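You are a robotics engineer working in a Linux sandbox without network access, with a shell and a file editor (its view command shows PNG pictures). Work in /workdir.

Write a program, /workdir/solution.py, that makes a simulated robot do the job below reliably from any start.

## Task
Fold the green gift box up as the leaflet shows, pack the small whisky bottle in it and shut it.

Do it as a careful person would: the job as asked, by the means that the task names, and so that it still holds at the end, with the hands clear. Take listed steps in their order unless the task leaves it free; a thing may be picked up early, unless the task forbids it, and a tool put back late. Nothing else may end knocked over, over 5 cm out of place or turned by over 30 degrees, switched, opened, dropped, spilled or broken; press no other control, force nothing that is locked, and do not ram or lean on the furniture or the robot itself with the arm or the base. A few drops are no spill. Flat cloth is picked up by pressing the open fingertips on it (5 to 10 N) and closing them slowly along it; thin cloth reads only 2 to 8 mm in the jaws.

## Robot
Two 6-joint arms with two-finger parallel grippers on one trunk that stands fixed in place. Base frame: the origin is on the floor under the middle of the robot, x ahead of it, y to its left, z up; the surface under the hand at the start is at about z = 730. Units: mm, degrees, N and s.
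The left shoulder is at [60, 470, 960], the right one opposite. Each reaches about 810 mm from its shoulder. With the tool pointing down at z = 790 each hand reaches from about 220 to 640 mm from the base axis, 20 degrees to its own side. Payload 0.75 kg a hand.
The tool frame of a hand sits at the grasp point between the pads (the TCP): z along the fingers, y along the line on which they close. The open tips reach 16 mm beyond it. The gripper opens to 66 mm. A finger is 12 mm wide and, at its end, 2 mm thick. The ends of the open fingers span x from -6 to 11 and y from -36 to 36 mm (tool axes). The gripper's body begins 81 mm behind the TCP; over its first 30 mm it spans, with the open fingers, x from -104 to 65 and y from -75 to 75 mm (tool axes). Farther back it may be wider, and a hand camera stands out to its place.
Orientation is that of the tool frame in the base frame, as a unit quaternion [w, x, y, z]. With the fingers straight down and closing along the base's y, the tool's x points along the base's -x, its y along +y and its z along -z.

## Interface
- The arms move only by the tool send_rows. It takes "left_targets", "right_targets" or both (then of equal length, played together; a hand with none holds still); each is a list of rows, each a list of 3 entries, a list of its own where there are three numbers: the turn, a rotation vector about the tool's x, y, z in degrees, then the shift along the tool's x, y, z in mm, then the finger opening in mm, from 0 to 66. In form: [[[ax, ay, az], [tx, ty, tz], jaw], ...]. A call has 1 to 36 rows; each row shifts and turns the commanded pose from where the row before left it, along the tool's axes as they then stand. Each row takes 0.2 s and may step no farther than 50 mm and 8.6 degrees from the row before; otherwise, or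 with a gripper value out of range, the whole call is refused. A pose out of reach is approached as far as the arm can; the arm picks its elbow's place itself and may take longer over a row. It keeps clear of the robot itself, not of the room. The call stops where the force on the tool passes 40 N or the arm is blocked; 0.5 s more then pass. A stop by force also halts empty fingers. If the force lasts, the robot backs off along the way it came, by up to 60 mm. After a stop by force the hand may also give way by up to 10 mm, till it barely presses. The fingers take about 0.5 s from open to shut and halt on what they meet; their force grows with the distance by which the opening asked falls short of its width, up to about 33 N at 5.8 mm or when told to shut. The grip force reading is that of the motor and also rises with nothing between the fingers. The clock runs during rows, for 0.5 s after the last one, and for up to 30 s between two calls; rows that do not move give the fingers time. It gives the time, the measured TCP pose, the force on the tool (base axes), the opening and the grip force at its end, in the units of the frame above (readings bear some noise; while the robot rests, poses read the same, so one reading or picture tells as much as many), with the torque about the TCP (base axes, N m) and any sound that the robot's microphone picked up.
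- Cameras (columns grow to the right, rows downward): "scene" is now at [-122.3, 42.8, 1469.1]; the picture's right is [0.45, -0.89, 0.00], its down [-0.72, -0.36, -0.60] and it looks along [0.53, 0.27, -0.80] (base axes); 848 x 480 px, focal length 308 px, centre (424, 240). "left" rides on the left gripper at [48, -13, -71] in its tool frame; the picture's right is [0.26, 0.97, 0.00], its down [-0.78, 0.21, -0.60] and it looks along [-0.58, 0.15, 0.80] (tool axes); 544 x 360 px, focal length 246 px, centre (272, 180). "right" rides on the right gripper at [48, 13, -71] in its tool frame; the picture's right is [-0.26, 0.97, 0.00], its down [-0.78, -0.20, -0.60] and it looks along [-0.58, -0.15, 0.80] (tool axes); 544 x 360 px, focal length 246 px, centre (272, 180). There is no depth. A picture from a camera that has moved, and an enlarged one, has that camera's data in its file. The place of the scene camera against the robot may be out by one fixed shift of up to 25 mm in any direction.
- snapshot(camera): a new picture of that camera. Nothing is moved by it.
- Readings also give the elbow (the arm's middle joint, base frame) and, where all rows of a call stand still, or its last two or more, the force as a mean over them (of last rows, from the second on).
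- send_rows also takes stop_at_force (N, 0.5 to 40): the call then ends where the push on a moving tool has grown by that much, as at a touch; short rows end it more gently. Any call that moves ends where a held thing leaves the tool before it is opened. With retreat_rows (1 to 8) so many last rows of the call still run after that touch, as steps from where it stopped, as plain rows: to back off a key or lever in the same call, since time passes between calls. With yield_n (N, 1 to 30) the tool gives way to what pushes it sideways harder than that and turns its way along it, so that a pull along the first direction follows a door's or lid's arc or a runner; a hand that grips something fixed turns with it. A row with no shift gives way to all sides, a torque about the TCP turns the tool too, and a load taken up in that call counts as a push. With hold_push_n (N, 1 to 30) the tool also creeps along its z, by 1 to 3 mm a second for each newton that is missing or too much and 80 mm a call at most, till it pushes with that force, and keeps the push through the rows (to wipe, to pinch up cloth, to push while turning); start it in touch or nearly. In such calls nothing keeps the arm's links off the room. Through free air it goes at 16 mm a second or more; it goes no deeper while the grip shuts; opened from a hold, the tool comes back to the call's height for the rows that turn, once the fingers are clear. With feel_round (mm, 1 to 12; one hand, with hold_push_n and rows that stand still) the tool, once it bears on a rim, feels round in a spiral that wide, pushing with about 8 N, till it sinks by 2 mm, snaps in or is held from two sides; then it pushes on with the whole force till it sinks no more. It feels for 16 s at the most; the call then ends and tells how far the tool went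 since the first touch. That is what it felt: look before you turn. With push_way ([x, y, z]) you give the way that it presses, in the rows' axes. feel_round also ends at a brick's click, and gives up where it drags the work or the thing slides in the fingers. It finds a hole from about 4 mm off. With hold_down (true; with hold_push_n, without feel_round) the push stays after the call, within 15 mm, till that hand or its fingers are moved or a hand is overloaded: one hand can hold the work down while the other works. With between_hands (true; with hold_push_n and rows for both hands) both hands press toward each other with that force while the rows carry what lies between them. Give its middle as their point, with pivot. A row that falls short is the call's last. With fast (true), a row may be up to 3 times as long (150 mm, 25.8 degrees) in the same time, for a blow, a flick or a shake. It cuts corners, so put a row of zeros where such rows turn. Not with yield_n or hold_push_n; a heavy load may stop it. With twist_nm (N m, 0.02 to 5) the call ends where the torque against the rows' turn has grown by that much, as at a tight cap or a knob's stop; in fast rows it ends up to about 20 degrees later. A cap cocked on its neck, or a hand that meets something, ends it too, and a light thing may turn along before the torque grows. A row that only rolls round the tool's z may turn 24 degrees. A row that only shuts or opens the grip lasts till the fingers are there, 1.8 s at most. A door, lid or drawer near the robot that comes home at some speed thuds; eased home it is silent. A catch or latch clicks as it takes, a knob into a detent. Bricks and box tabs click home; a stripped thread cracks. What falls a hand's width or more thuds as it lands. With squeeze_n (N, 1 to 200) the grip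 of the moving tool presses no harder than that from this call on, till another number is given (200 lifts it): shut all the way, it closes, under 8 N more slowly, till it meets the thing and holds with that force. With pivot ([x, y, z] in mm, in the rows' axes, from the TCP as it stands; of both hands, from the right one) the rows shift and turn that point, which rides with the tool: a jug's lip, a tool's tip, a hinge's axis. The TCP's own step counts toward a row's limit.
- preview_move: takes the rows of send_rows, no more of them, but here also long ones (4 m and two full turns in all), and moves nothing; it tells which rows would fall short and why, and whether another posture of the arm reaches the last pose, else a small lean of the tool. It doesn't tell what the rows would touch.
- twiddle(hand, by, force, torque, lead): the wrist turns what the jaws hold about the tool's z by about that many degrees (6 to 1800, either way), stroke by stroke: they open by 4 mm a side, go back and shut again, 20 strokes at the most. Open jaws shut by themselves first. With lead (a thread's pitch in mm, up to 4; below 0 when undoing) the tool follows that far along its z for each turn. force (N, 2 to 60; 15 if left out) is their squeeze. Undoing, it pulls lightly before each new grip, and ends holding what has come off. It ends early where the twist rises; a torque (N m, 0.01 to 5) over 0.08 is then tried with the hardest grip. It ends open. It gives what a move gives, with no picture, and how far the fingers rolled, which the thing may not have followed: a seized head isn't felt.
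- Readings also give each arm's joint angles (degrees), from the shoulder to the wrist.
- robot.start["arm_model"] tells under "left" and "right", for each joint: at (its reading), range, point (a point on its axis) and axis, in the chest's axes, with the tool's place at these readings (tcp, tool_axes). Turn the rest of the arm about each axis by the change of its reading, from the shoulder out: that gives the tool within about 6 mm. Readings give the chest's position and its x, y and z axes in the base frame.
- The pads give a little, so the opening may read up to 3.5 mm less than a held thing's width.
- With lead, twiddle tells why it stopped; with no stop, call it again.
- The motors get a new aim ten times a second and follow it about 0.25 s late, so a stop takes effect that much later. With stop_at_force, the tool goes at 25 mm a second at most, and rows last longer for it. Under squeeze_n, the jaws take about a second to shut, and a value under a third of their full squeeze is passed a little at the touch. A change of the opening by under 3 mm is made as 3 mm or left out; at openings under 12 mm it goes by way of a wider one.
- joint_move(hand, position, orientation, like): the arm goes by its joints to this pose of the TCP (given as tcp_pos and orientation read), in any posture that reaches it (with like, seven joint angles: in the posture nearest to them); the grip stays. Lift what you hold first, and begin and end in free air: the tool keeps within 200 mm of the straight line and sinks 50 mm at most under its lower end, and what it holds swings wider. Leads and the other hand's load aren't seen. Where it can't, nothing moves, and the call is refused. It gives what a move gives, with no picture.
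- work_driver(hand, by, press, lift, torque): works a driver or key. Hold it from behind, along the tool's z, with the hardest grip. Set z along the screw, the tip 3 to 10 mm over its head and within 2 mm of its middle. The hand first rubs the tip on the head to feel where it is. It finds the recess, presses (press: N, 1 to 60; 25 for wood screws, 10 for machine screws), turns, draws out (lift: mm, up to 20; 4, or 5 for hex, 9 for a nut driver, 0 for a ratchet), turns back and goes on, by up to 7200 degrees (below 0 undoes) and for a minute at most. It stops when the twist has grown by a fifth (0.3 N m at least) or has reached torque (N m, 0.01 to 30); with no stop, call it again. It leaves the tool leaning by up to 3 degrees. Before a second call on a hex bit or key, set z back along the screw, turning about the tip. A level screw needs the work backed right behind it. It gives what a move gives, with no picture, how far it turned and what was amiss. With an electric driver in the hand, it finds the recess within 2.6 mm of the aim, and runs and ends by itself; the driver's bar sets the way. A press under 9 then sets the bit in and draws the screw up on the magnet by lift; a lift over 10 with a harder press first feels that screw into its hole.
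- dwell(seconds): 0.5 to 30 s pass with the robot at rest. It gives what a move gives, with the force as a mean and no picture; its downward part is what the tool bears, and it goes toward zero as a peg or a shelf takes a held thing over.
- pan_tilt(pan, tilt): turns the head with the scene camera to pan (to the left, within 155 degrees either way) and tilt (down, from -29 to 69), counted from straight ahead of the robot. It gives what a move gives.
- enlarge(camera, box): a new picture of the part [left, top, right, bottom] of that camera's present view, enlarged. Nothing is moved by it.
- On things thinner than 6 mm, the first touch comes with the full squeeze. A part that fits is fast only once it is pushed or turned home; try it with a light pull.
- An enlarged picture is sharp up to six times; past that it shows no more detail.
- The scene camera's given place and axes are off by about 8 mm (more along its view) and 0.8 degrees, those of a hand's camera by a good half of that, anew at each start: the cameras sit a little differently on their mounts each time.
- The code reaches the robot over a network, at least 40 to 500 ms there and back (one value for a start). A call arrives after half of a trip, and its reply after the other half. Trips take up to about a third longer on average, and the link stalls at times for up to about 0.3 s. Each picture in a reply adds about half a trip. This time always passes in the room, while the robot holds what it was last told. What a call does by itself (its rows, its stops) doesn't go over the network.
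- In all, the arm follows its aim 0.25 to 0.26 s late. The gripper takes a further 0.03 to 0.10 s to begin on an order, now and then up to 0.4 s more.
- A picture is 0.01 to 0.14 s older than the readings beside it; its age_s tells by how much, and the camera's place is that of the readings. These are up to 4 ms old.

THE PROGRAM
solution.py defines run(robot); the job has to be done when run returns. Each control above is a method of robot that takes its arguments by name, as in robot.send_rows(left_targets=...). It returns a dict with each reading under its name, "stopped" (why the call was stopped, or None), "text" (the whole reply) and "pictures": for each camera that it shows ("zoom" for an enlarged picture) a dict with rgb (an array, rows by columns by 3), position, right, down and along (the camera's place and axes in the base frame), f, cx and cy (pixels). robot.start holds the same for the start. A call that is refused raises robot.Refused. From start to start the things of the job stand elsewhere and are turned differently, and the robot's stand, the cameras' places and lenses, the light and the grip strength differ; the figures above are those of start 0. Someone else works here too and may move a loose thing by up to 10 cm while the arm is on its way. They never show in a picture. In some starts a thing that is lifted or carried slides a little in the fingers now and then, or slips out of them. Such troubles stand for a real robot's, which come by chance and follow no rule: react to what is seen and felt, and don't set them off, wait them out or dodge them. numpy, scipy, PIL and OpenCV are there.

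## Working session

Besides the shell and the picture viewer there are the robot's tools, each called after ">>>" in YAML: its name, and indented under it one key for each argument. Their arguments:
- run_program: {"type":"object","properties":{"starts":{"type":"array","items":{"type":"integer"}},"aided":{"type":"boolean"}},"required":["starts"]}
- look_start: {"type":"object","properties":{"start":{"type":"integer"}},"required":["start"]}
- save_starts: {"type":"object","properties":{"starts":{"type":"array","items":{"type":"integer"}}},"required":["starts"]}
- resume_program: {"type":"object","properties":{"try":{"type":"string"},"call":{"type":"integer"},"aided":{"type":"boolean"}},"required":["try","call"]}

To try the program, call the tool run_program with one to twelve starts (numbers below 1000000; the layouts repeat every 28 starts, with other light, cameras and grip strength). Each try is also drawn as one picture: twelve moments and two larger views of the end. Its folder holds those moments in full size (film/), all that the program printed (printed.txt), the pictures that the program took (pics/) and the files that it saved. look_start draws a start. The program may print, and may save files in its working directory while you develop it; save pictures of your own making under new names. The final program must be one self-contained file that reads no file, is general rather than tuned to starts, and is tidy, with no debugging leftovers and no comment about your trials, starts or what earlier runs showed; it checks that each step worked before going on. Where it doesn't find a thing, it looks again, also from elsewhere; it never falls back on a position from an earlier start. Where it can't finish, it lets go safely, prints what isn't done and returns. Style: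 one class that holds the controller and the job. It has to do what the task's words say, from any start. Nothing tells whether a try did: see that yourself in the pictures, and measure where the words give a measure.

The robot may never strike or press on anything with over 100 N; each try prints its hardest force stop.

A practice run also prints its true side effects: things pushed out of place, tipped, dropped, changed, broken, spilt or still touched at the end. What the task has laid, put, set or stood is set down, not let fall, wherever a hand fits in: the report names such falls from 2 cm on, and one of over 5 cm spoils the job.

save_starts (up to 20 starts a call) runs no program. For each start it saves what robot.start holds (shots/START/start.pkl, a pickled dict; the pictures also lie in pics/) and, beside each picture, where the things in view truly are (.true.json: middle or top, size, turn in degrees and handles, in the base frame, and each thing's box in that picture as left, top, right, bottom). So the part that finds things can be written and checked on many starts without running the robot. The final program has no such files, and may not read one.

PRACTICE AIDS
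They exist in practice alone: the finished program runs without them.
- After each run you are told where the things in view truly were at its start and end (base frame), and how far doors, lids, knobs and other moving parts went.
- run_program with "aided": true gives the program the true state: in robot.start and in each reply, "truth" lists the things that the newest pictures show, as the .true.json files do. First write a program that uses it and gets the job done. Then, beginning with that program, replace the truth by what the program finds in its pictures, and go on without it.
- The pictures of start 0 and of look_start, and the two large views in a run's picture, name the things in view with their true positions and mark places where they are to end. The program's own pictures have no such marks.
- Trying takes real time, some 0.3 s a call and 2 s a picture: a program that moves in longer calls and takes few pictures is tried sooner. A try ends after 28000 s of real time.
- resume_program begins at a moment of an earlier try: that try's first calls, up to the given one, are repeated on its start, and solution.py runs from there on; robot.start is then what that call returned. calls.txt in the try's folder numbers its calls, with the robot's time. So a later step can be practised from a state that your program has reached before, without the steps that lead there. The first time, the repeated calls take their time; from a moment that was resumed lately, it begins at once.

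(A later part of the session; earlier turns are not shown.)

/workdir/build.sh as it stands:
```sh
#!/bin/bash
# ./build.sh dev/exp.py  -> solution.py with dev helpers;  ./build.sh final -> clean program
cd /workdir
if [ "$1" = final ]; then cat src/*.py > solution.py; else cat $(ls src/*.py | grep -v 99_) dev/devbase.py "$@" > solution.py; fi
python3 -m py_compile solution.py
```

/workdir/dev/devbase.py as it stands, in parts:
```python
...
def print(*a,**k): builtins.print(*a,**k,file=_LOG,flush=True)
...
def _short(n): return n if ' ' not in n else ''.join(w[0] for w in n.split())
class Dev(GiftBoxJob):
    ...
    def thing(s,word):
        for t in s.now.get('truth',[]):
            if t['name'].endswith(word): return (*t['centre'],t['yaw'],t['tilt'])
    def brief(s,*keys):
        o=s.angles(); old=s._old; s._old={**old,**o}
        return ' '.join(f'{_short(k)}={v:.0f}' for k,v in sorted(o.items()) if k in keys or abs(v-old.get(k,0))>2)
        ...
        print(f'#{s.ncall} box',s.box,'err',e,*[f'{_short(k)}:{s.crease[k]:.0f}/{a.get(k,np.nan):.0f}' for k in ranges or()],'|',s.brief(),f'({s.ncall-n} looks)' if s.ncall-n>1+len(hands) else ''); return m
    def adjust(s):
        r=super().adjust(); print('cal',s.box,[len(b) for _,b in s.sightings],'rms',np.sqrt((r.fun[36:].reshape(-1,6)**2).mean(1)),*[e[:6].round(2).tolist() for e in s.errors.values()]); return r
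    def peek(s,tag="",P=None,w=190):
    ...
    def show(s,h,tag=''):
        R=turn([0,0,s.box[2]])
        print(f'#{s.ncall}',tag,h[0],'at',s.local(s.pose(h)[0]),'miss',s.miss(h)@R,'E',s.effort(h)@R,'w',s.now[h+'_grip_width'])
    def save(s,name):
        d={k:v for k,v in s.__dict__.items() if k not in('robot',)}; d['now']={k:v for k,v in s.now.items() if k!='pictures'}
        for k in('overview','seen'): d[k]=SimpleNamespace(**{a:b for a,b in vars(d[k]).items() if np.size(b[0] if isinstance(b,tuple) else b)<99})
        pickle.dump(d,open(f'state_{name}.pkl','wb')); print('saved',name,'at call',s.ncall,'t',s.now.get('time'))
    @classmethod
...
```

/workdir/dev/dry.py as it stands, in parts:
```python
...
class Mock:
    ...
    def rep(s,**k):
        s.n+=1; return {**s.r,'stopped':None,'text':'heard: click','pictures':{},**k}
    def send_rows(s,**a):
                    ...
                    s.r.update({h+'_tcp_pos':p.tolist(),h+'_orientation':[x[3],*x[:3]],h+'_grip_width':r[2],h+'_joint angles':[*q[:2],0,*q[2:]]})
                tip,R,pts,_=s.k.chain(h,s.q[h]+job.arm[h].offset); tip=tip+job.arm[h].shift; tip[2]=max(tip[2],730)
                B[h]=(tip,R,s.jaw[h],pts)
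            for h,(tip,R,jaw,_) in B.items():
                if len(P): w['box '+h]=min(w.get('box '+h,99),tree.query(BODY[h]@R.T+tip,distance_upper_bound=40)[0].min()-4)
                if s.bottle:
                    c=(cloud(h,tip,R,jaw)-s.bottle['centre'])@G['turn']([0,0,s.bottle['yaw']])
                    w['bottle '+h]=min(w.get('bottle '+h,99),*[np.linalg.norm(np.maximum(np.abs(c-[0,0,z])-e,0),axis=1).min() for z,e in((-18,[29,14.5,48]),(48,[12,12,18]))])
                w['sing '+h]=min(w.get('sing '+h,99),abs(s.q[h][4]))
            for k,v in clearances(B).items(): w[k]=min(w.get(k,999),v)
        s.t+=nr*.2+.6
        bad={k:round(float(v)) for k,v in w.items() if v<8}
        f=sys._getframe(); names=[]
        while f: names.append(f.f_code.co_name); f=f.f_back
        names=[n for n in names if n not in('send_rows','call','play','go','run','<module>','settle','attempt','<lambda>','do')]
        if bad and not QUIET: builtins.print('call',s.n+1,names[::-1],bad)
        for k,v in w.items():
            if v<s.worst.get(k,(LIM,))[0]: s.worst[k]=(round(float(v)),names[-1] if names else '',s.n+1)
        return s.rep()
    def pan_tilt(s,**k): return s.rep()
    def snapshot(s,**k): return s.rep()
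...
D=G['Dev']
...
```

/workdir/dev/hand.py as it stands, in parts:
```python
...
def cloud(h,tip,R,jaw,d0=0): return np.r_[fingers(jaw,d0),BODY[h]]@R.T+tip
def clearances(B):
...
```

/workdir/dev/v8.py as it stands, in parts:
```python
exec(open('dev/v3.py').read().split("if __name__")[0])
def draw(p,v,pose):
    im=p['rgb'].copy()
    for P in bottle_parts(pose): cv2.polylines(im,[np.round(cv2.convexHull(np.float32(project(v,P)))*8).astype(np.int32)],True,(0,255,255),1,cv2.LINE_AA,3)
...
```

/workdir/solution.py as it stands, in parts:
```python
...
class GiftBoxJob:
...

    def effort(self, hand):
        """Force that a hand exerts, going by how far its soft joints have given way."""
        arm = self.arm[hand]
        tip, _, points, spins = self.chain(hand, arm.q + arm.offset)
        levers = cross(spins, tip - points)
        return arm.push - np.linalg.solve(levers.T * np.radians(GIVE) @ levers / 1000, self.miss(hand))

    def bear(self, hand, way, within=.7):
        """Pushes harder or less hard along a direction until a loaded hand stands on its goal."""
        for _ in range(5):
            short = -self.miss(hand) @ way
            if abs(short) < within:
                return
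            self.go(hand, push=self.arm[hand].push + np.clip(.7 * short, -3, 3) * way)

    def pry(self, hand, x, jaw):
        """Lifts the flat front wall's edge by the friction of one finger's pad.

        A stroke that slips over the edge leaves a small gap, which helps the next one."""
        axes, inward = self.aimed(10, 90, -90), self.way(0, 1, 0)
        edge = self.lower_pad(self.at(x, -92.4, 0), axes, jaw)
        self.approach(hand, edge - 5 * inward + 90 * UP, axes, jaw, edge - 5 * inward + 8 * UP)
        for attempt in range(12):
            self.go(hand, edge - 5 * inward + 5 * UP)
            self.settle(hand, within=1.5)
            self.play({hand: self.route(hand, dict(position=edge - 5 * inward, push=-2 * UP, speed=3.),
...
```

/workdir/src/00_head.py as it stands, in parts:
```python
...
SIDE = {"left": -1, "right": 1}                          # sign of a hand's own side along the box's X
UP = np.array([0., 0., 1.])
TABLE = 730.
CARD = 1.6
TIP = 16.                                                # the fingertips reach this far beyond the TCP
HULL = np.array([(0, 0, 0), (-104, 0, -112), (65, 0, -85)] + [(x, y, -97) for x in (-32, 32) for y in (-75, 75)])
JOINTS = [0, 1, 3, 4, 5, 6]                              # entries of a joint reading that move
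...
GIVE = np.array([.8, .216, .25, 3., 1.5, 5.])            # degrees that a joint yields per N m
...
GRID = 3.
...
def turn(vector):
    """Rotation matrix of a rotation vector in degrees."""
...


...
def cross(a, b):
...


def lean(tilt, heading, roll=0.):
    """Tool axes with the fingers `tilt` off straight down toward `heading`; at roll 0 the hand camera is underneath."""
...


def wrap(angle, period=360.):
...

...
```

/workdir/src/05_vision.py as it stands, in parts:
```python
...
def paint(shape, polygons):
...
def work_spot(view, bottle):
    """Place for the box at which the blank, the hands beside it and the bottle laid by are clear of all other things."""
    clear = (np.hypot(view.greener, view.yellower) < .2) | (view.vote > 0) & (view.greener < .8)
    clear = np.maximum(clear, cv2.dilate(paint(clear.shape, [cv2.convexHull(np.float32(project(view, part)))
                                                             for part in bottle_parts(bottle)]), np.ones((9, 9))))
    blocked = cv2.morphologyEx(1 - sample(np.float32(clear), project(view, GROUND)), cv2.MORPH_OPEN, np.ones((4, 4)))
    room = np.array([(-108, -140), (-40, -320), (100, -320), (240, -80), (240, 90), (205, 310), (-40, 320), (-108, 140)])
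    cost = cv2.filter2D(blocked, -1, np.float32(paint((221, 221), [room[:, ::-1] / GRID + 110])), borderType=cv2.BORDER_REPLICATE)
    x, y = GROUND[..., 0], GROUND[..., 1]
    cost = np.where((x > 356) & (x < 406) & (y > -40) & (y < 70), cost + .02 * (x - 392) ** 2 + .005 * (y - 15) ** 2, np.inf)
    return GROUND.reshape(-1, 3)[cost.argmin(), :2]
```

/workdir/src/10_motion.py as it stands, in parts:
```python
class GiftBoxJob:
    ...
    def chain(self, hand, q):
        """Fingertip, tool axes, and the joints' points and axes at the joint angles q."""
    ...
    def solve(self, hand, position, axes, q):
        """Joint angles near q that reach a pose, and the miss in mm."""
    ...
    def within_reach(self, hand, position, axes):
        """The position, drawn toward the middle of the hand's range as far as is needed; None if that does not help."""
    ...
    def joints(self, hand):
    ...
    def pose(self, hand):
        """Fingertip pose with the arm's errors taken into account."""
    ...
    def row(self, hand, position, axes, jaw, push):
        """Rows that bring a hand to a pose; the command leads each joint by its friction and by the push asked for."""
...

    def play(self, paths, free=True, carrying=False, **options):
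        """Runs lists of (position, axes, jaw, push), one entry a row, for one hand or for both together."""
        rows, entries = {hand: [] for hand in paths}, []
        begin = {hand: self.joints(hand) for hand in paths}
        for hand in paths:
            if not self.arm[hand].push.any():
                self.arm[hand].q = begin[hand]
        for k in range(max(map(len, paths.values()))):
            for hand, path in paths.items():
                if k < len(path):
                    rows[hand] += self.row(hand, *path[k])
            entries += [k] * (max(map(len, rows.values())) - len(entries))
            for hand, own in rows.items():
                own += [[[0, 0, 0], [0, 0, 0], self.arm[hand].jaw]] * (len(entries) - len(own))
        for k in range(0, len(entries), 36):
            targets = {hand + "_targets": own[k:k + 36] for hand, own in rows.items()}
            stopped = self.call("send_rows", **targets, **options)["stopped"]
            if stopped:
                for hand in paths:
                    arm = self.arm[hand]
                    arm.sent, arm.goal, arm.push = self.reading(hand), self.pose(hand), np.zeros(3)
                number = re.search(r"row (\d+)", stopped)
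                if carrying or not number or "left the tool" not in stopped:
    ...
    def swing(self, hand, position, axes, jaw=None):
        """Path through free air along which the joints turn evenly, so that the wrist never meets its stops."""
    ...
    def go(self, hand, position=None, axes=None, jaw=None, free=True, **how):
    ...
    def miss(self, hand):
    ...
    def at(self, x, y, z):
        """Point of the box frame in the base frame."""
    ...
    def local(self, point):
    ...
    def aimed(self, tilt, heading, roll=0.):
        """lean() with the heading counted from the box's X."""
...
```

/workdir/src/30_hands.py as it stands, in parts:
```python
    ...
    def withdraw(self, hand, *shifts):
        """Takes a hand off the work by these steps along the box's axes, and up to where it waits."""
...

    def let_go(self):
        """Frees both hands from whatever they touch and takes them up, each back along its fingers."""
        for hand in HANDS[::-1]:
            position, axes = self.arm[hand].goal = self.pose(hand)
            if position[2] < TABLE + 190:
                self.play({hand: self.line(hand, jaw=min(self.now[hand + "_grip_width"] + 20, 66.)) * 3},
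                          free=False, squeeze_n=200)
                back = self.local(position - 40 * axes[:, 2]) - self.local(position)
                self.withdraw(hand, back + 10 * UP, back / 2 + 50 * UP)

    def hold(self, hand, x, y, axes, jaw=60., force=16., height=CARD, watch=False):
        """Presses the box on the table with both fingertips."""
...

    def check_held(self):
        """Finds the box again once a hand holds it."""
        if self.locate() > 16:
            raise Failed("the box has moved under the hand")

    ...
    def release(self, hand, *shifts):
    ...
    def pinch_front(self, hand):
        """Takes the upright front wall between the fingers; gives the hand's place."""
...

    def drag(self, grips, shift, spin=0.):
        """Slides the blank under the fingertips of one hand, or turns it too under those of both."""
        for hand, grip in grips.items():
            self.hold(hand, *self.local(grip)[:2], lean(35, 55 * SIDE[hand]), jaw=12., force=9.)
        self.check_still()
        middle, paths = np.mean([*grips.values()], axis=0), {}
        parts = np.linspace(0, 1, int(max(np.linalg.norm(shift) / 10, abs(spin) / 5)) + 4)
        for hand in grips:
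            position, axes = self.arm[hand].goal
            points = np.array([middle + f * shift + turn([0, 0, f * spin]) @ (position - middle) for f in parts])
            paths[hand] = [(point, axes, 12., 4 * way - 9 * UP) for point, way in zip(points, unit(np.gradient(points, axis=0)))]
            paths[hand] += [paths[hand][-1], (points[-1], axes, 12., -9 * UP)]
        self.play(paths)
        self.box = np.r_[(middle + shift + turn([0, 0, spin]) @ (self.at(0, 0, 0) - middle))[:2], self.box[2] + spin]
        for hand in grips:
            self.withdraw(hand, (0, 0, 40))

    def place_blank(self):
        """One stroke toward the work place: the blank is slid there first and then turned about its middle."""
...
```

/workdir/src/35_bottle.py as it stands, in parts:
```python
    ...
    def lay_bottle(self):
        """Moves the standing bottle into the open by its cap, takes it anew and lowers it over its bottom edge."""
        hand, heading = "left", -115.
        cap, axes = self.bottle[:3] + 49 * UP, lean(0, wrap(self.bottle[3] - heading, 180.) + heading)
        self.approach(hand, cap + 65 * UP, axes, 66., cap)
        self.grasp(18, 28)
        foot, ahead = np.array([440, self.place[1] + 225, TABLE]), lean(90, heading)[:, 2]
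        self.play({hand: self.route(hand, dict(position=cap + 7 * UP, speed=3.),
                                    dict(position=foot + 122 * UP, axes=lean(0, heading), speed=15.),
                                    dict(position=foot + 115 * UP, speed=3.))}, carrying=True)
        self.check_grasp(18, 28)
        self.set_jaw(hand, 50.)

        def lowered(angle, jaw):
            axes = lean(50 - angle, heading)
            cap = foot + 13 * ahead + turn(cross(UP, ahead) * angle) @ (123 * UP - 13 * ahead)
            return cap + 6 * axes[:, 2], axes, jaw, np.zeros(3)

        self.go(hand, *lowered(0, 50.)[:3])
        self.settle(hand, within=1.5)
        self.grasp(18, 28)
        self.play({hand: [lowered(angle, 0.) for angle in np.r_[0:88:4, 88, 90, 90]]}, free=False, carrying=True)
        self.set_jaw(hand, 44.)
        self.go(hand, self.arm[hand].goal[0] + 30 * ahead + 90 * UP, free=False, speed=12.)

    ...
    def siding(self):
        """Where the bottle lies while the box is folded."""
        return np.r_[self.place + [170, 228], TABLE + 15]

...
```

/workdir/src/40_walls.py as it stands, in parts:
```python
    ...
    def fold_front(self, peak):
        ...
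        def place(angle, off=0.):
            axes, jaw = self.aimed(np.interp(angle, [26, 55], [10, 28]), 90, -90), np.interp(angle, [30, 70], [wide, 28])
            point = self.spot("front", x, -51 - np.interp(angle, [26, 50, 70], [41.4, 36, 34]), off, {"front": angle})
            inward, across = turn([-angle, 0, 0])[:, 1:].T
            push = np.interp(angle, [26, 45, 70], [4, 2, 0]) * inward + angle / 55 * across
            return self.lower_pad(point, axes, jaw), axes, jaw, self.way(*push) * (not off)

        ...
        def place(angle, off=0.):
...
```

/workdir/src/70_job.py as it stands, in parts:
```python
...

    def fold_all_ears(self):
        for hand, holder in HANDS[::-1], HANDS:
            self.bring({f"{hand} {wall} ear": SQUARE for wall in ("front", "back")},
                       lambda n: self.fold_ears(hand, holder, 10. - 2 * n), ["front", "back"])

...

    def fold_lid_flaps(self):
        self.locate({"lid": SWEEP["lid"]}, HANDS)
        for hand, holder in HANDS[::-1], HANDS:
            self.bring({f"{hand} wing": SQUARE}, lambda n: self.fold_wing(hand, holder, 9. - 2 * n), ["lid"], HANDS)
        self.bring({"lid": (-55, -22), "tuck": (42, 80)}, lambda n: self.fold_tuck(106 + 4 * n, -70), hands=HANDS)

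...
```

```bash
cd /workdir && python3 - <<'E'
p='dev/devbase.py'; s=open(p).read()
s=s.replace('''    def adjust(s):''','''    def effort(self, hand):
        arm = self.arm[hand]; tip, _, points, spins = self.chain(hand, arm.q + arm.offset); levers = cross(spins, tip - points)
        return arm.push - np.linalg.solve(levers.T * np.radians(GIVE) @ levers / 1000, self.miss(hand))
    def find_bottle(s):
        n=s.ncall; super().find_bottle(); t=s.thing('bottle'); print(f'#{s.ncall} bottle',s.bottle,'true',t,f'({s.ncall-n} calls)' if s.ncall-n>4 else '')
    VERBOSE=()
    def play(s,paths,*a,**k):
        import sys; f=sys._getframe(); names=[]
        while f: names.append(f.f_code.co_name); f=f.f_back
        loud=[n for n in names if n in s.VERBOSE] and not {'approach','withdraw'}&set(names)
        super().play(paths,*a,**k)
        if loud:
            for h in paths: s.show(h,' '.join(n for n in names[1:3] if n[0]!='<')+' '+s.brief())
    def ensure(s,what,step,look,done,tries=4):
        def logged(n):
            print(f'#{s.ncall} == {what} {n}'); s.save(f'{s.ncall}',False); step(n)
        super().ensure(what,logged,look,done,tries)
    def stages(s,first='prepare',last='shut'):
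        S=['prepare','raise_walls','fold_all_ears','roll_sides','fold_lid_flaps','pack','shut']
        try:
            for n in S[S.index(first):S.index(last)+1]: getattr(s,n)()
            print('END OK',s.ncall,'t',s.now.get('time'),{_short(k):round(v) for k,v in s._old.items()})
        except (Failed,s.robot.Refused) as e: print('END FAILED',n,e); s.let_go()
        s.save('end',False)
    def adjust(s):''')
s=s.replace("def save(s,name):","def save(s,name,tell=True):").replace("print('saved',name,'at call',s.ncall,'t',s.now.get('time'))","tell and print('saved',name,'at call',s.ncall,'t',s.now.get('time'))")
s=s.replace("""'rms',np.sqrt((r.fun[36:].reshape(-1,6)**2).mean(1)),*[e[:6].round(2).tolist() for e in s.errors.values()])""","""'rms max',np.sqrt((r.fun[36:].reshape(-1,6)**2).mean(1)).max().round(1),*[e[:6].round(1).tolist() for e in list(s.errors.values())[:2]])""")
open(p,'w').write(s)
E
cat > dev/stubs.py <<'E'
def _fb(s):
    if s.bottle is None: b=s.robot.bottle; s.bottle=np.r_[b['centre'],b['yaw']+90,0]
    s.robot.bottle=None
    ax=G['lean'](0,-90); s.play({'left':s.swing('left',s.within_reach('left',np.r_[s.bottle[:2],925]+45*ax[:,0],ax),ax,66.)})
D.find_bottle=_fb; D.check_still=lambda s:None; D.check_grasp=lambda s,a,b:None
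_lay=D.lay_bottle
def _l(s): _lay(s); s.bottle=np.r_[np.array([440,s.place[1]+225,745])+79*G['lean'](90,-115)[:,2],-115,90]
D.lay_bottle=_l
G['work_spot']=lambda v,b:np.array(eval(os.environ.get('SPOT','392,15')),float)
G['fit_bottle']=lambda v,p:(1,p)
E
cat > dev/e30.py <<'E'
def run(robot):
    Dev(robot).stages()
E
./build.sh dev/e30.py && for S in 392,15 357,-25 357,57 402,-25 402,57; do echo $S; SPOT=$S LIM=10 python3 dev/dry.py -q 3 2>&1 | tail -3; tail -1 /tmp/dry/log.txt | cut -c1-100; done
```

```text
392,15
3 ok: calls 299 time 723 {'sing right': (3, 'stages', 61), 'sing left': (5, 'stages', 73), 'box left': (-3, 'stages', 226), 'box right': (-3, 'stages', 263), 'tees right': (6, 'stages', 194), 'hands': (9, 'stages', 201)}
END OK 244 t 0.0 {}
357,-25
3 ok: calls 292 time 712 {'sing left': (1, 'stages', 67), 'sing right': (3, 'stages', 64), 'plate right': (0, 'stages', 107), 'box left': (-3, 'stages', 219), 'box right': (-3, 'stages', 256), 'plate left': (0, 'stages', 167), 'tees right': (0, 'stages', 187), 'hands': (9, 'stages', 194)}
END OK 238 t 0.0 {}
357,57
3 ok: calls 302 time 733 {'sing right': (3, 'stages', 72), 'sing left': (6, 'stages', 63), 'plate right': (0, 'stages', 114), 'box left': (-3, 'stages', 226), 'box right': (-3, 'stages', 263), 'plate left': (0, 'stages', 174), 'hands': (9, 'stages', 201)}
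END FAILED shut lid did not come right
402,-25
3 ok: calls 318 time 749 {'sing right': (4, 'stages', 53), 'sing left': (4, 'stages', 62), 'box left': (-3, 'stages', 226), 'box right': (-3, 'stages', 263), 'tees right': (0, 'stages', 194), 'hands': (9, 'stages', 201)}
END FAILED shut lid did not come right
402,57
3 ok: calls 287 time 697 {'sing right': (4, 'stages', 53), 'sing left': (8, 'stages', 63), 'box left': (-3, 'stages', 225), 'box right': (-3, 'stages', 262), 'hands': (9, 'stages', 200)}
END FAILED shut the right hand cannot reach [ 487.  -41. 1069.]
```

```bash
cd /workdir && sed -i "s/'settle','attempt','<lambda>','do')/'settle','<lambda>','stages','logged','ensure','bring','prepare','raise_walls','fold_all_ears','roll_sides','fold_lid_flaps','pack','shut')/" dev/dry.py && SPOT=357,57 python3 dev/dry.py 3 2>&1 | grep -v "^call [0-9]* \['calib" | cut -c1-150 | awk '{k=$3$4$5; if(k!=p)print; p=k}'; grep -v "==" /tmp/dry/log.txt | tail; SPOT=402,-25 python3 dev/dry.py -q 3;  grep -v "==" /tmp/dry/log.txt | tail
```

```text
call 52 ['place_blank', 'drag', 'hold', 'approach'] {'sing right': 5}
call 53 ['place_blank', 'drag', 'hold'] {'sing right': 4}
call 54 ['place_blank', 'drag'] {'sing right': 4}
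call 60 ['place_blank', 'drag', 'hold', 'approach'] {'sing right': 4}
call 61 ['place_blank', 'drag', 'hold'] {'sing right': 3}
call 62 ['place_blank', 'drag'] {'sing right': 3}
call 63 ['place_blank', 'drag', 'withdraw'] {'sing left': 6}
call 70 ['place_blank', 'drag', 'hold', 'approach'] {'sing right': 4}
call 71 ['place_blank', 'drag', 'hold'] {'sing right': 3}
call 72 ['place_blank', 'drag'] {'sing right': 3}
call 73 ['place_blank', 'drag', 'withdraw'] {'sing left': 6}
call 114 ['fold_front'] {'plate right': 0}
call 117 ['fold_front', 'withdraw'] {'plate right': 0}
call 123 ['lift_back', 'pinch_front', 'pinch', 'approach'] {'box left': 8}
call 128 ['lift_back'] {'box left': 8}
call 129 ['lift_back', 'set_jaw'] {'box left': 8}
call 130 ['lift_back'] {'box left': 0}
call 133 ['lift_back', 'withdraw'] {'box left': 0}
call 143 ['bend_back'] {'box right': -2}
call 154 ['fold_ears', 'fold_flap', 'approach'] {'plate right': 0}
call 155 ['fold_ears', 'fold_flap'] {'plate right': 0}
call 162 ['fold_ears', 'fold_flap'] {'box right': 6}
call 174 ['fold_ears', 'fold_flap', 'approach'] {'plate left': 0}
call 175 ['fold_ears', 'fold_flap'] {'plate left': 0}
call 182 ['fold_ears', 'fold_flap'] {'box left': 6}
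call 226 ['fold_wing', 'pinch', 'approach'] {'box left': -3}
call 227 ['fold_wing', 'pinch', 'set_jaw'] {'box left': -3}
call 228 ['fold_wing'] {'box left': -3}
call 230 ['fold_wing', 'fold_flap', 'approach'] {'box left': -3}
call 231 ['fold_wing', 'fold_flap'] {'box left': -3}
call 234 ['fold_wing', 'withdraw'] {'box left': -3}
call 236 ['fold_wing'] {'box left': -3}
call 237 ['fold_wing', 'release', 'set_jaw'] {'box left': -3}
call 238 ['fold_wing', 'release', 'withdraw'] {'box left': 2}
call 242 ['fold_wing', 'pinch', 'approach'] {'box right': -3}
call 243 ['fold_wing', 'pinch', 'set_jaw'] {'box right': -3}
call 244 ['fold_wing'] {'box right': -3}
call 246 ['fold_wing', 'fold_flap', 'approach'] {'box right': -3}
call 247 ['fold_wing', 'fold_flap'] {'box right': -3}
call 250 ['fold_wing', 'withdraw'] {'box right': -3}
call 252 ['fold_wing'] {'box right': -3}
call 253 ['fold_wing', 'release', 'set_jaw'] {'box right': -3}
call 254 ['fold_wing', 'release', 'withdraw'] {'box right': 2}
call 257 ['fold_tuck', 'pinch', 'approach'] {'plate left': 7}
call 263 ['fold_tuck'] {'box right': -3}
call 269 ['fold_tuck', 'release', 'withdraw'] {'plate left': 1}
3 ok: calls 302 time 733 {'sing right': (3, 'place_blank', 72), 'sing left': (6, 'place_blank', 63), 'plate right': (0, 'fold_front', 114), 'hands': (
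  !! 239 heard: click
  !! 240 heard: click
  !! 241 heard: click
  !! 242 heard: click
  !! 243 heard: click
  !! 244 heard: click
lid: the right hand cannot reach [314.  57. 909.]
lid: the right hand cannot reach [314.  57. 909.]
lid: the right hand cannot reach [314.  57. 909.]
END FAILED shut lid did not come right
3 ok: calls 318 time 749 {'sing right': (4, 'place_blank', 53), 'sing left': (4, 'place_blank', 62), 'hands': (9, 'roll_side', 201), 'box left': (-3, 'fold_wing', 226), 'table right': (11, 'bend_back', 142), 'box right': (-3, 'fold_tuck', 263), 'table left': (12, 'roll_side', 212), 'tees right': (0, 'roll_side', 194)}
  !! 250 heard: click
  !! 251 heard: click
  !! 252 heard: click
  !! 253 heard: click
  !! 254 heard: click
lid: the left hand cannot reach [463. -16. 750.]
  !! 255 heard: click
  !! 256 heard: click
  !! 257 heard: click
END FAILED shut lid did not come right
```

```bash
cd /workdir && python3 - <<'E'
p='src/30_hands.py'; s=open(p).read()
s=s.replace('''    def drag(self, grips, shift, spin=0.):
        """Slides the blank under''','''    def drag(self, grips, shift, spin=0., axes=None):
        """Slides the box under''')
s=s.replace("self.hold(hand, *self.local(grip)[:2], lean(35, 55 * SIDE[hand]), jaw=12., force=9.)","self.hold(hand, *self.local(grip)[:2], lean(25, 85 * SIDE[hand]) if axes is None else axes, jaw=12., force=9.)")
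s=s.replace('''            position, axes = self.arm[hand].goal
            points = np.array([middle''','''            position, held = self.arm[hand].goal
            points = np.array([middle''').replace("[(point, axes, 12., 4 * way - 9 * UP)","[(point, held, 12., 4 * way - 9 * UP)").replace("(points[-1], axes, 12., -9 * UP)","(points[-1], held, 12., -9 * UP)")
s=s.replace('''            self.withdraw(hand, (0, 0, 40))

    def place_blank''','''            self.withdraw(hand, self.backward(hand, 25) + 20 * UP, self.backward(hand, 40))

    def place_blank''')
s=s.replace('''                back = self.local(position - 40 * axes[:, 2]) - self.local(position)
                self.withdraw(hand, back + 10 * UP, back / 2 + 50 * UP)
''','''                self.withdraw(hand, self.backward(hand, 40) + 10 * UP, self.backward(hand, 20) + 50 * UP)
''').replace('''            position, axes = self.arm[hand].goal = self.pose(hand)
            if position[2] < TABLE + 190:''','''            self.arm[hand].goal = self.pose(hand)
            if self.pose(hand)[0][2] < TABLE + 190:''')
s=s.replace('''    def let_go(self):''','''    def backward(self, hand, length):
        """Step back along a hand's fingers, in the box's axes."""
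        return -length * self.pose(hand)[1][:, 2] @ turn([0, 0, self.box[2]])

    def let_go(self):''')
s+='''
    def slide_box(self, goal):
        """Slides the box with its walls up to a place, by a finger on its floor."""
        hand = "left" if self.box[1] > 15 else "right"
        self.ensure("sliding the box", lambda _: self.drag({hand: self.at(0, 16, 0)}, np.r_[goal - self.box[:2], 0], 0., self.aimed(30, 90)),
                    self.locate, lambda: np.linalg.norm(goal - self.box[:2]) < 12)
'''
open(p,'w').write(s)
p='src/70_job.py'; s=open(p).read()
s=s.replace('''    def fold_all_ears(self):
''','''    def fold_all_ears(self):
        self.slide_box([EASY_PLACE[0], self.place[1]])
''').replace('''    def fold_lid_flaps(self):
''','''    def fold_lid_flaps(self):
        self.slide_box(EASY_PLACE)
''')
open(p,'w').write(s)
p='src/00_head.py'; s=open(p).read()
s=s.replace('''CARD = 1.6
''','''CARD = 1.6
EASY_PLACE = (388., 12.)                                 # where both hands reach all round the box
''')
open(p,'w').write(s)
p='src/05_vision.py'; s=open(p).read()
s=s.replace(".02 * (x - 392) ** 2 + .005 * (y - 15) ** 2",".02 * (x - EASY_PLACE[0]) ** 2 + .005 * (y - EASY_PLACE[1]) ** 2")
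open(p,'w').write(s)
p='src/35_bottle.py'; s=open(p).read()
s=s.replace("return np.r_[self.place + [170, 228], TABLE + 15]","return np.array([max(self.place[0] + 165, 548), self.place[1] + 228, TABLE + 15])")
open(p,'w').write(s)
p='src/40_walls.py'; s=open(p).read()
s=s.replace("np.interp(angle, [30, 70], [wide, 28])","np.interp(angle, [75, 115], [wide, 28])")
open(p,'w').write(s)
p='dev/dry.py'; s=open(p).read()
s=s.replace('''                w['sing '+h]''','''                if job.bottle is not None and job.bottle[4] and not np.abs(job.bottle[:3]-job.siding()).max()>1 and any(job.crease.values()) and job.crease['lid']>-20:
                    c=(cloud(h,tip,R,jaw)-job.bottle[:3])@G['turn']([0,0,job.bottle[3]])
                    w['parked']=min(w.get('parked',99),*[np.linalg.norm(np.maximum(np.abs(c-[z,0,0])-e,0),axis=1).min() for z,e in((-18,[48,29,14.5]),(48,[18,12,12]))])
                w['sing '+h]''').replace("for k,v in clearances(B).items()","HM.TEE=315-(job.place[1] if job.place is not None else 0)\n            for k,v in clearances(B).items()").replace("'text':'heard: click'","'text':'heard: click' if 'squeeze_n' in k.pop('a',{}) else ''").replace("        return s.rep()\n    def pan","        return s.rep(a=a)\n    def pan")
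open(p,'w').write(s)
E
./build.sh dev/e30.py && for S in 388,12 357,-25 357,57 402,-25 402,57; do (echo $S $(SPOT=$S LIM=10 python3 dev/dry.py -q 3 2>&1 | tail -3; grep "reach\|END" /tmp/dry/log.txt | cut -c1-100)); done
```

```text
388,12 3 ok: calls 299 time 725 {'box left': (-3, 'fold_wing', 226), 'box right': (-3, 'fold_tuck', 263), 'tees right': (0, 'roll_side', 194), 'hands': (9, 'roll_side', 201)} END OK 244 t 0.0 {}
357,-25 3 ok: calls 304 time 750 {'plate right': (9, 'fold_front', 107), 'box left': (-3, 'fold_wing', 231), 'box right': (-3, 'fold_tuck', 268), 'tees right': (0, 'roll_side', 193), 'hands': (9, 'roll_side', 200)} END OK 248 t 0.0 {}
357,57 3 ok: calls 311 time 768 {'plate right': (9, 'fold_front', 114), 'box left': (-3, 'slide_box', 152), 'box right': (-3, 'fold_tuck', 275), 'tees right': (0, 'roll_side', 200), 'hands': (9, 'roll_side', 207)} END OK 254 t 0.0 {}
402,-25 3 ok: calls 311 time 761 {'box left': (-3, 'fold_wing', 238), 'box right': (-3, 'fold_tuck', 275), 'tees right': (0, 'roll_side', 200), 'hands': (9, 'roll_side', 207)} END OK 254 t 0.0 {}
402,57 3 ok: calls 310 time 766 {'box left': (-3, 'fold_wing', 237), 'box right': (-3, 'fold_tuck', 274), 'tees right': (0, 'roll_side', 199), 'hands': (9, 'roll_side', 206)} END OK 253 t 0.0 {}
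```

```bash
cd /workdir && SPOT=357,57 python3 dev/dry.py 3 2>&1 | grep "slide_box\|tees\|parked" | cut -c1-150; for n in $(seq 0 27); do echo $n; done | xargs -P 8 -I{} sh -c 'LIM=6 python3 dev/dry.py -q {} 2>&1 | tail -1' | sed -E "s/'(box|tees) [a-z]+': \(-?[0-9]+, '(fold_wing|fold_tuck|roll_side)', [0-9]+\),? ?//g" | cut -c1-170 | sort -n; nproc
```

```text
call 150 ['slide_box', 'drag', 'hold', 'approach'] {'box left': -2}
call 151 ['slide_box', 'drag', 'hold'] {'box left': -2}
call 152 ['slide_box', 'drag'] {'box left': -3}
call 153 ['slide_box', 'drag', 'withdraw'] {'box left': 0}
call 200 ['roll_side', 'approach'] {'tees right': 0}
call 201 ['roll_side'] {'tees right': 4}
call 230 ['slide_box', 'drag', 'hold', 'approach'] {'box left': -2}
call 231 ['slide_box', 'drag', 'hold'] {'box left': -2}
call 232 ['slide_box', 'drag'] {'box left': -2}
call 233 ['slide_box', 'drag', 'withdraw'] {'box left': 0}
3 ok: calls 311 time 768 {'plate right': (9, 'fold_front', 114), 'hands': (9, 'roll_side', 207), 'box left': (-3, 'slide_box', 152), 'table right': (1
0 ok: calls 289 time 701 {}
1 ok: calls 289 time 700 {}
2 ok: calls 289 time 701 {}
3 ok: calls 299 time 725 {}
4 ok: calls 289 time 700 {}
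5 ok: calls 289 time 703 {}
6 ok: calls 299 time 725 {}
7 ok: calls 289 time 702 {}
8 ok: calls 299 time 721 {}
9 ok: calls 299 time 723 {}
10 ok: calls 289 time 702 {}
11 ok: calls 289 time 700 {}
12 ok: calls 289 time 701 {}
13 ok: calls 299 time 725 {}
14 ok: calls 299 time 722 {}
15 ok: calls 290 time 699 {}
16 ok: calls 289 time 700 {}
17 ok: calls 299 time 723 {}
18 ok: calls 289 time 699 {}
19 ok: calls 299 time 727 {}
20 ok: calls 289 time 699 {}
21 ok: calls 289 time 704 {}
22 ok: calls 299 time 723 {}
23 ok: calls 289 time 699 {}
24 ok: calls 289 time 703 {}
25 ok: calls 299 time 725 {}
26 ok: calls 299 time 724 {}
27 ok: calls 299 time 728 {}
2
```

```bash
cd /workdir && python3 - <<'E'
p='src/30_hands.py'; s=open(p).read()
s=s[:s.index('    def slide_box')]+'''    def slide_box(self, goal):
        """Slides the box by its upright front wall to a place, and sets it square to the robot."""
        def step(_):
            hand, axes = "left" if self.box[1] > EASY_PLACE[1] else "right", None
            grip = self.local(self.pinch_front(hand))
            self.box = np.r_[goal, -90]
            self.go(hand, self.at(*grip), self.aimed(41, 90 + 90 * SIDE[hand]), speed=8., spin=3.)
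            self.release(hand, (SIDE[hand] * 10, 0, 40), (SIDE[hand] * 30, 0, 40))

        self.ensure("sliding the box", step, self.locate,
                    lambda: np.linalg.norm(goal - self.box[:2]) < 12 and abs(wrap(self.box[2] + 90)) < 6)
'''.replace('hand, axes = "left" if self.box[1] > EASY_PLACE[1] else "right", None','hand = "left" if self.box[1] > EASY_PLACE[1] else "right"')
s=s.replace('''    def drag(self, grips, shift, spin=0., axes=None):
        """Slides the box under''','''    def drag(self, grips, shift, spin=0.):
        """Slides the blank under''').replace(" if axes is None else axes, jaw=12.",", jaw=12.").replace("held","axes").replace("check_axes","check_held")
s=s.replace("self.withdraw(hand, self.backward(hand, 25) + 20 * UP, self.backward(hand, 40))","self.withdraw(hand, (0, 0, 40))")
open(p,'w').write(s)
p='src/05_vision.py'; s=open(p).read()
s=s.replace("(-40, -320), (100, -320), (240, -80), (240, 90), (205, 310), (-40, 320)","(-40, -338), (100, -338), (240, -80), (240, 90), (205, 310), (-40, 330)").replace("paint((221, 221), [room[:, ::-1] / GRID + 110])","paint((231, 231), [room[:, ::-1] / GRID + 115])")
open(p,'w').write(s)
E
grep -n "held" src/30_hands.py; python3 dev/v8.py; ./build.sh dev/e30.py && for S in 357,-39 357,69 402,-39 402,69; do (echo $S $(SPOT=$S LIM=10 python3 dev/dry.py -q 3 2>&1 | tail -3; grep "reach\|END" /tmp/dry/log.txt | cut -c1-100)); done
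```

```text
54:    def check_held(self):
0 0.1 [464.1 205.2 745.   20.4  90. ] [387.  12.]
3 0.1 [448.7 328.6 745.   32.1  90. ] [393.  69.]
9 0.1 [431.8 314.  745.   30.5  90. ] [360.  69.]
10 0.1 [451.5 104.4 796.  114.9   0. ] [387. -30.]
22 0.1 [454.7 284.2 745.   27.5  90. ] [363.  21.]
26 0.1 [490.9 169.7 796.   90.5   0. ] [393. -27.]
357,-39 3 ok: calls 36 time 87 {'reach left': (-234, 'let_go', 36), 'table left': (-2, 'let_go', 36)} laying the bottle by: the left hand cannot reach [384. 66. 738.] END FAILED prepare the left hand cannot reach [518. 251. 962.]
357,69 3 ok: calls 315 time 763 {'plate right': (9, 'fold_front', 114), 'box left': (-3, 'fold_wing', 242), 'box right': (-3, 'fold_tuck', 279), 'tees right': (0, 'roll_side', 202), 'hands': (9, 'roll_side', 209)} END OK 258 t 0.0 {}
402,-39 3 ok: calls 36 time 87 {'reach left': (-234, 'let_go', 36), 'table left': (-2, 'let_go', 36)} laying the bottle by: the left hand cannot reach [384. 66. 738.] END FAILED prepare the left hand cannot reach [518. 251. 962.]
402,69 3 ok: calls 314 time 760 {'box left': (-3, 'fold_wing', 241), 'box right': (-3, 'fold_tuck', 278), 'tees right': (0, 'roll_side', 201), 'hands': (9, 'roll_side', 208)} END OK 257 t 0.0 {}
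```

```bash
cd /workdir && python3 - <<'E'
p='src/10_motion.py'; s=open(p).read()
a=s.index('    def play(self'); b=s.index('        for k in range(0, len(entries), 36):')
s=s[:a]+'''    def rows(self, paths):
        """Rows of equal number for the hands' paths, and for each row the number of its path entry."""
        rows, entries = {hand: [] for hand in paths}, []
        before = {hand: SimpleNamespace(**vars(self.arm[hand])) for hand in paths}
        for k in range(max(map(len, paths.values()))):
            for hand, path in paths.items():
                try:
                    rows[hand] += self.row(hand, *path[k]) if k < len(path) else []
                except Failed:
                    self.arm.update(before)
                    raise
            entries += [k] * (max(map(len, rows.values())) - len(entries))
            for hand, own in rows.items():
                own += [[[0, 0, 0], [0, 0, 0], self.arm[hand].jaw]] * (len(entries) - len(own))
        return rows, entries

    def play(self, paths, free=True, carrying=False, **options):
        """Runs lists of (position, axes, jaw, push), one entry a row, for one hand or for both together.

        From where a `free` hand comes to rest, the arm's sag and friction are learnt."""
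        begin = {hand: self.joints(hand) for hand in paths}
        for hand in paths:
            if not self.arm[hand].push.any():
                self.arm[hand].q = begin[hand]
        rows, entries = self.rows(paths)
'''+s[b:]
open(p,'w').write(s)
p='src/35_bottle.py'; s=open(p).read()
s=s.replace("np.array([440, self.place[1] + 225, TABLE])","np.array([440, self.place[1] / 2 + 238, TABLE])")
open(p,'w').write(s)
E
./build.sh dev/e30.py && for S in 357,-39 402,-39 402,69; do (echo $S $(SPOT=$S LIM=10 python3 dev/dry.py -q 3 2>&1 | tail -3; grep "reach\|END" /tmp/dry/log.txt | cut -c1-100)); done
cat > dev/e31.py <<'E'
def run(robot):
    j=Dev(robot); j.VERBOSE=('lay_bottle','move_bottle','set_down','drag'); j.stages('prepare','prepare')
E
./build.sh dev/e31.py; python3 dev/dry.py -q 4 9
```

```text
357,-39 3 ok: calls 309 time 746 {'plate right': (9, 'fold_front', 108), 'box left': (-3, 'fold_wing', 236), 'box right': (-3, 'fold_tuck', 273), 'tees right': (0, 'roll_side', 196), 'hands': (9, 'roll_side', 203)} END OK 253 t 0.0 {}
402,-39 3 ok: calls 309 time 742 {'box left': (-3, 'fold_wing', 236), 'box right': (-3, 'fold_tuck', 273), 'tees right': (0, 'roll_side', 196), 'hands': (9, 'roll_side', 203)} END OK 253 t 0.0 {}
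402,69 3 ok: calls 314 time 760 {'box left': (-3, 'fold_wing', 241), 'box right': (-3, 'fold_tuck', 278), 'tees right': (0, 'roll_side', 201), 'hands': (9, 'roll_side', 208)} END OK 257 t 0.0 {}
4 ok: calls 95 time 219 {}
9 ok: calls 105 time 240 {}
```

>>> run_program:
  starts: [4,9,26]
  aided: true

```text
start 4: the program ran to its end; ended at 308 s after 154 calls; force stops 0; side effects: none; picture: runs/047_start4/film.png
truly, at the start (base frame, mm): green gift box middle [329.0, -105.0, 731.0], turned -72.0 degrees; small whisky bottle middle [407.0, 124.0, 796.0], turned -108.0 degrees; green gift box inside top [333.0, -103.0, 732.0], turned -72.0 degrees; green gift box left inner wall middle [283.0, 36.0, 731.0], turned to 0.0 degrees (shut 90.0, open 0.0); green gift box left back ear middle [365.0, 12.0, 731.0], turned to 0.0 degrees (shut 90.0, open 0.0); green gift box left wall top middle [290.0, 14.0, 731.0], turned to 0.0 degrees (shut 90.0, open 0.0); green gift box left outer wall middle [297.0, -8.0, 731.0], turned to -0.0 degrees (shut 90.0, open 0.0); green gift box left lid wing middle [440.0, 24.0, 731.0], turned to 0.0 degrees (shut 90.0, open 0.0); green gift box right wall top middle [369.0, -224.0, 731.0], turned to 0.0 degrees (shut 90.0, open 0.0); green gift box right inner wall middle [376.0, -245.0, 731.0], turned to 0.0 degrees (shut 90.0, open 0.0); green gift box right outer wall middle [361.0, -201.0, 731.0], turned to -0.0 degrees (shut 90.0, open 0.0); green gift box right front ear middle [294.0, -222.0, 731.0], turned to -0.0 degrees (shut 90.0, open 0.0); green gift box left front ear middle [231.0, -32.0, 731.0], turned to -0.0 degrees (shut 90.0, open 0.0); green gift box right back ear middle [428.0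, -177.0, 731.0], turned to 0.0 degrees (shut 90.0, open 0.0); green gift box back wall middle [398.0, -82.0, 731.0], turned to -0.0 degrees (shut 90.0, open 0.0); end post middle [446.0, 305.0, 753.0], turned 90.0 degrees
truly, at the end (base frame, mm): green gift box middle [364.0, -31.0, 731.0], turned -88.0 degrees; small whisky bottle middle [551.0, 201.0, 744.0], turned 0.0 degrees; green gift box inside top [368.0, -31.0, 732.0], turned -88.0 degrees; brass finial middle [263.0, 400.0, 743.0], turned 90.0 degrees; end post middle [446.0, 385.0, 753.0], turned 90.0 degrees; brass finial middle [263.0, 330.0, 743.0], turned 90.0 degrees; end post middle [446.0, 305.0, 753.0], turned 90.0 degrees; folded red t-shirt middle [402.0, -564.0, 759.0], turned -89.0 degrees; brass peg middle [285.0, 562.0, 746.0], turned 90.0 degrees; folded red t-shirt middle [419.0, -559.0, 739.0], turned -91.0 degrees; tantalus plinth middle [438.0, 590.0, 747.0], turned -90.0 degrees; brass peg middle [285.0, 618.0, 746.0], turned 90.0 degrees; green gift box right inner wall middle [370.0, -179.0, 731.0], turned to 0.0 degrees (shut 90.0, open 0.0); green gift box right wall top middle [369.0, -156.0, 731.0], turned to 0.1 degrees (shut 90.0, open 0.0); green gift box right front ear middle [298.0, -134.0, 731.0], turned to 0.0 degrees (shut 90.0, open 0.0); green gift box right outer wall middle [368.0, -133.0, 731.0], turned to -0.0 degrees (shut 90.0, open 0.0)
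truly, parts that move: green gift box left inner wall turns from 90 (shut) to 0 (open) degrees: 0 at the start, 0 to 0 on the way, 0 at the end; green gift box left back ear turns from 90 (shut) to 0 (open) degrees: 0 at the start, 0 to 0 on the way, -0 at the end; green gift box left wall top turns from 90 (shut) to 0 (open) degrees: 0 at the start, 0 to 0 on the way, 0 at the end; green gift box left outer wall turns from 90 (shut) to 0 (open) degrees: -0 at the start, -0 to -0 on the way, -0 at the end; green gift box left lid wing turns from 90 (shut) to 0 (open) degrees: 0 at the start, 0 to 0 on the way, 0 at the end; green gift box right wall top turns from 90 (shut) to 0 (open) degrees: 0 at the start, 0 to 0.1 on the way, 0.1 at the end; green gift box right inner wall turns from 90 (shut) to 0 (open) degrees: 0 at the start, 0 to 0 on the way, 0 at the end; green gift box right outer wall turns from 90 (shut) to 0 (open) degrees: -0 at the start, -0 to -0 on the way, -0 at the end

start 9: the program ran to its end; ended at 381 s after 204 calls; force stops 0; side effects: none; picture: runs/047_start9/film.png
truly, at the start (base frame, mm): green gift box middle [315.0, 14.0, 731.0], turned 29.0 degrees; small whisky bottle middle [399.0, 293.0, 796.0], turned 137.0 degrees; green gift box inside top [313.0, 17.0, 732.0], turned 29.0 degrees; green gift box left front ear middle [262.0, -96.0, 731.0], turned to -0.0 degrees (shut 90.0, open 0.0); green gift box left outer wall middle [226.0, -36.0, 731.0], turned to -0.0 degrees (shut 90.0, open 0.0); green gift box front wall middle [350.0, -49.0, 731.0], turned to 0.0 degrees (shut 90.0, open 0.0); green gift box left wall top middle [206.0, -47.0, 731.0], turned to -0.0 degrees (shut 90.0, open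 0.0); green gift box left inner wall middle [186.0, -59.0, 731.0], turned to -0.0 degrees (shut 90.0, open 0.0); green gift box back wall middle [279.0, 77.0, 731.0], turned to -0.0 degrees (shut 90.0, open 0.0); green gift box right front ear middle [436.0, 1.0, 731.0], turned to -0.0 degrees (shut 90.0, open 0.0); green gift box right outer wall middle [404.0, 64.0, 731.0], turned to -0.0 degrees (shut 90.0, open 0.0); green gift box right wall top middle [424.0, 75.0, 731.0], turned to -0.0 degrees (shut 90.0, open 0.0); green gift box lid middle [245.0, 139.0, 731.0], turned to -0.0 degrees (shut 90.0, open 0.0); green gift box right back ear middle [367.0, 124.0, 731.0], turned to 0.0 degrees (shut 90.0, open 0.0); green gift box right inner wall middle [444.0, 86.0, 731.0], turned to -0.0 degrees (shut 90.0, open 0.0); green gift box right lid wing middle [320.0, 184.0, 731.0], turned to 0.0 degrees (shut 90.0, open 0.0)
truly, at the end (base frame, mm): green gift box middle [365.0, 67.0, 731.0], turned -90.0 degrees; small whisky bottle middle [552.0, 297.0, 744.0], turned -179.0 degrees; green gift box inside top [369.0, 67.0, 732.0], turned -90.0 degrees; folded red t-shirt middle [402.0, -414.0, 759.0], turned -89.0 degrees; folded red t-shirt middle [419.0, -409.0, 739.0], turned -91.0 degrees; end post middle [446.0, 455.0, 753.0], turned 90.0 degrees; brass finial middle [263.0, 480.0, 743.0], turned 90.0 degrees; end post middle [446.0, 535.0, 753.0], turned 90.0 degrees; brass finial middle [263.0, 550.0, 743.0], turned 90.0 degrees; green gift box left inner wall middle [364.0, 215.0, 731.0], turned to 0.0 degrees (shut 90.0, open 0.0); green gift box left wall top middle [364.0, 193.0, 731.0], turned to 0.0 degrees (shut 90.0, open 0.0); green gift box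 left outer wall middle [365.0, 169.0, 731.0], turned to -0.0 degrees (shut 90.0, open 0.0); green gift box left front ear middle [294.0, 167.0, 731.0], turned to 0.0 degrees (shut 90.0, open 0.0); green gift box left back ear middle [435.0, 168.0, 731.0], turned to -0.0 degrees (shut 90.0, open 0.0); green gift box left lid wing middle [510.0, 156.0, 731.0], turned to 0.0 degrees (shut 90.0, open 0.0); green gift box right inner wall middle [366.0, -81.0, 731.0], turned to 0.0 degrees (shut 90.0, open 0.0)
truly, parts that move: green gift box left front ear turns from 90 (shut) to 0 (open) degrees: -0 at the start, -0 to -0 on the way, 0 at the end; green gift box left outer wall turns from 90 (shut) to 0 (open) degrees: -0 at the start, -0 to -0 on the way, -0 at the end; green gift box front wall turns from 90 (shut) to 0 (open) degrees: 0 at the start, 0 to 0.1 on the way, 0.1 at the end; green gift box left wall top turns from 90 (shut) to 0 (open) degrees: -0 at the start, -0 to -0 on the way, 0 at the end; green gift box left inner wall turns from 90 (shut) to 0 (open) degrees: -0 at the start, -0 to -0 on the way, 0 at the end; green gift box back wall turns from 90 (shut) to 0 (open) degrees: -0 at the start, -0.2 to -0 on the way, -0 at the end; green gift box right front ear turns from 90 (shut) to 0 (open) degrees: -0 at the start, -0 to 0.1 on the way, 0.1 at the end; green gift box right outer wall turns from 90 (shut) to 0 (open) degrees: -0 at the start, -0 to 0.2 on the way, -0 at the end

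start 26: the program ran to its end; ended at 160 s after 81 calls; force stops 0; side effects: none; picture: runs/047_start26/film.png
truly, at the start (base frame, mm): green gift box middle [465.0, -133.0, 731.0], turned -179.0 degrees; small whisky bottle middle [488.0, 171.0, 796.0], turned 177.0 degrees; green gift box inside top [465.0, -137.0, 732.0], turned -179.0 degrees; green gift box right back ear middle [367.0, -205.0, 731.0], turned to 0.0 degrees (shut 90.0, open 0.0); green gift box right lid wing middle [380.0, -279.0, 731.0], turned to 0.0 degrees (shut 90.0, open 0.0); green gift box right wall top middle [340.0, -134.0, 731.0], turned to 0.0 degrees (shut 90.0, open 0.0); green gift box right inner wall middle [317.0, -135.0, 731.0], turned to 0.0 degrees (shut 90.0, open 0.0); green gift box right outer wall middle [363.0, -134.0, 731.0], turned to -0.0 degrees (shut 90.0, open 0.0); green gift box lid middle [467.0, -276.0, 731.0], turned to -0.0 degrees (shut 90.0, open 0.0); green gift box back wall middle [466.0, -205.0, 731.0], turned to -0.0 degrees (shut 90.0, open 0.0); green gift box tuck flap middle [468.0, -343.0, 731.0], turned to -0.0 degrees (shut 90.0, open 0.0); green gift box right front ear middle [364.0, -64.0, 731.0], turned to -0.0 degrees (shut 90.0, open 0.0); brass finial middle [363.0, 330.0, 743.0], turned 90.0 degrees; green gift box left lid wing middle [555.0, -277.0, 731.0], turned to 0.0 degrees (shut 90.0, open 0.0); green gift box front wall middle [464.0, -61.0, 731.0], turned to 0.0 degrees (shut 90.0, open 0.0); green gift box left back ear middle [566.0, -202.0, 731.0], turned to 0.0 degrees (shut 90.0, open 0.0)
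truly, at the end (base frame, mm): green gift box middle [465.0, -133.0, 731.0], turned -179.0 degrees; small whisky bottle middle [405.0, 153.0, 744.0], turned 156.0 degrees; green gift box inside top [465.0, -137.0, 732.0], turned -179.0 degrees; brass finial middle [363.0, 400.0, 743.0], turned 90.0 degrees; brass finial middle [363.0, 330.0, 743.0], turned 90.0 degrees; green gift box right lid wing middle [380.0, -279.0, 731.0], turned to 0.0 degrees (shut 90.0, open 0.0); brass peg middle [385.0, 562.0, 746.0], turned 90.0 degrees; green gift box tuck flap middle [468.0, -343.0, 731.0], turned to -0.0 degrees (shut 90.0, open 0.0); end post middle [546.0, 385.0, 753.0], turned 90.0 degrees; green gift box lid middle [467.0, -276.0, 731.0], turned to -0.0 degrees (shut 90.0, open 0.0); green gift box right back ear middle [367.0, -205.0, 731.0], turned to 0.0 degrees (shut 90.0, open 0.0); brass peg middle [385.0, 618.0, 746.0], turned 90.0 degrees; end post middle [546.0, 305.0, 753.0], turned 90.0 degrees; folded red t-shirt middle [502.0, -564.0, 759.0], turned -89.0 degrees; green gift box back wall middle [466.0, -205.0, 731.0], turned to -0.0 degrees (shut 90.0, open 0.0); folded red t-shirt middle [519.0, -559.0, 739.0], turned -91.0 degrees
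truly, parts that move: green gift box right back ear turns from 90 (shut) to 0 (open) degrees: 0 at the start, 0 to 0 on the way, 0 at the end; green gift box right lid wing turns from 90 (shut) to 0 (open) degrees: 0 at the start, 0 to 0 on the way, 0 at the end; green gift box right wall top turns from 90 (shut) to 0 (open) degrees: 0 at the start, 0 to 0 on the way, 0 at the end; green gift box right inner wall turns from 90 (shut) to 0 (open) degrees: 0 at the start, 0 to 0 on the way, 0 at the end; green gift box right outer wall turns from 90 (shut) to 0 (open) degrees: -0 at the start, -0 to -0 on the way, -0 at the end; green gift box lid turns from 90 (shut) to 0 (open) degrees: -0 at the start, -0 to -0 on the way, -0 at the end; green gift box back wall turns from 90 (shut) to 0 (open) degrees: -0 at the start, -0 to -0 on the way, -0 at the end; green gift box tuck flap turns from 90 (shut) to 0 (open) degrees: -0 at the start, -0 to -0 on the way, -0 at the end
```

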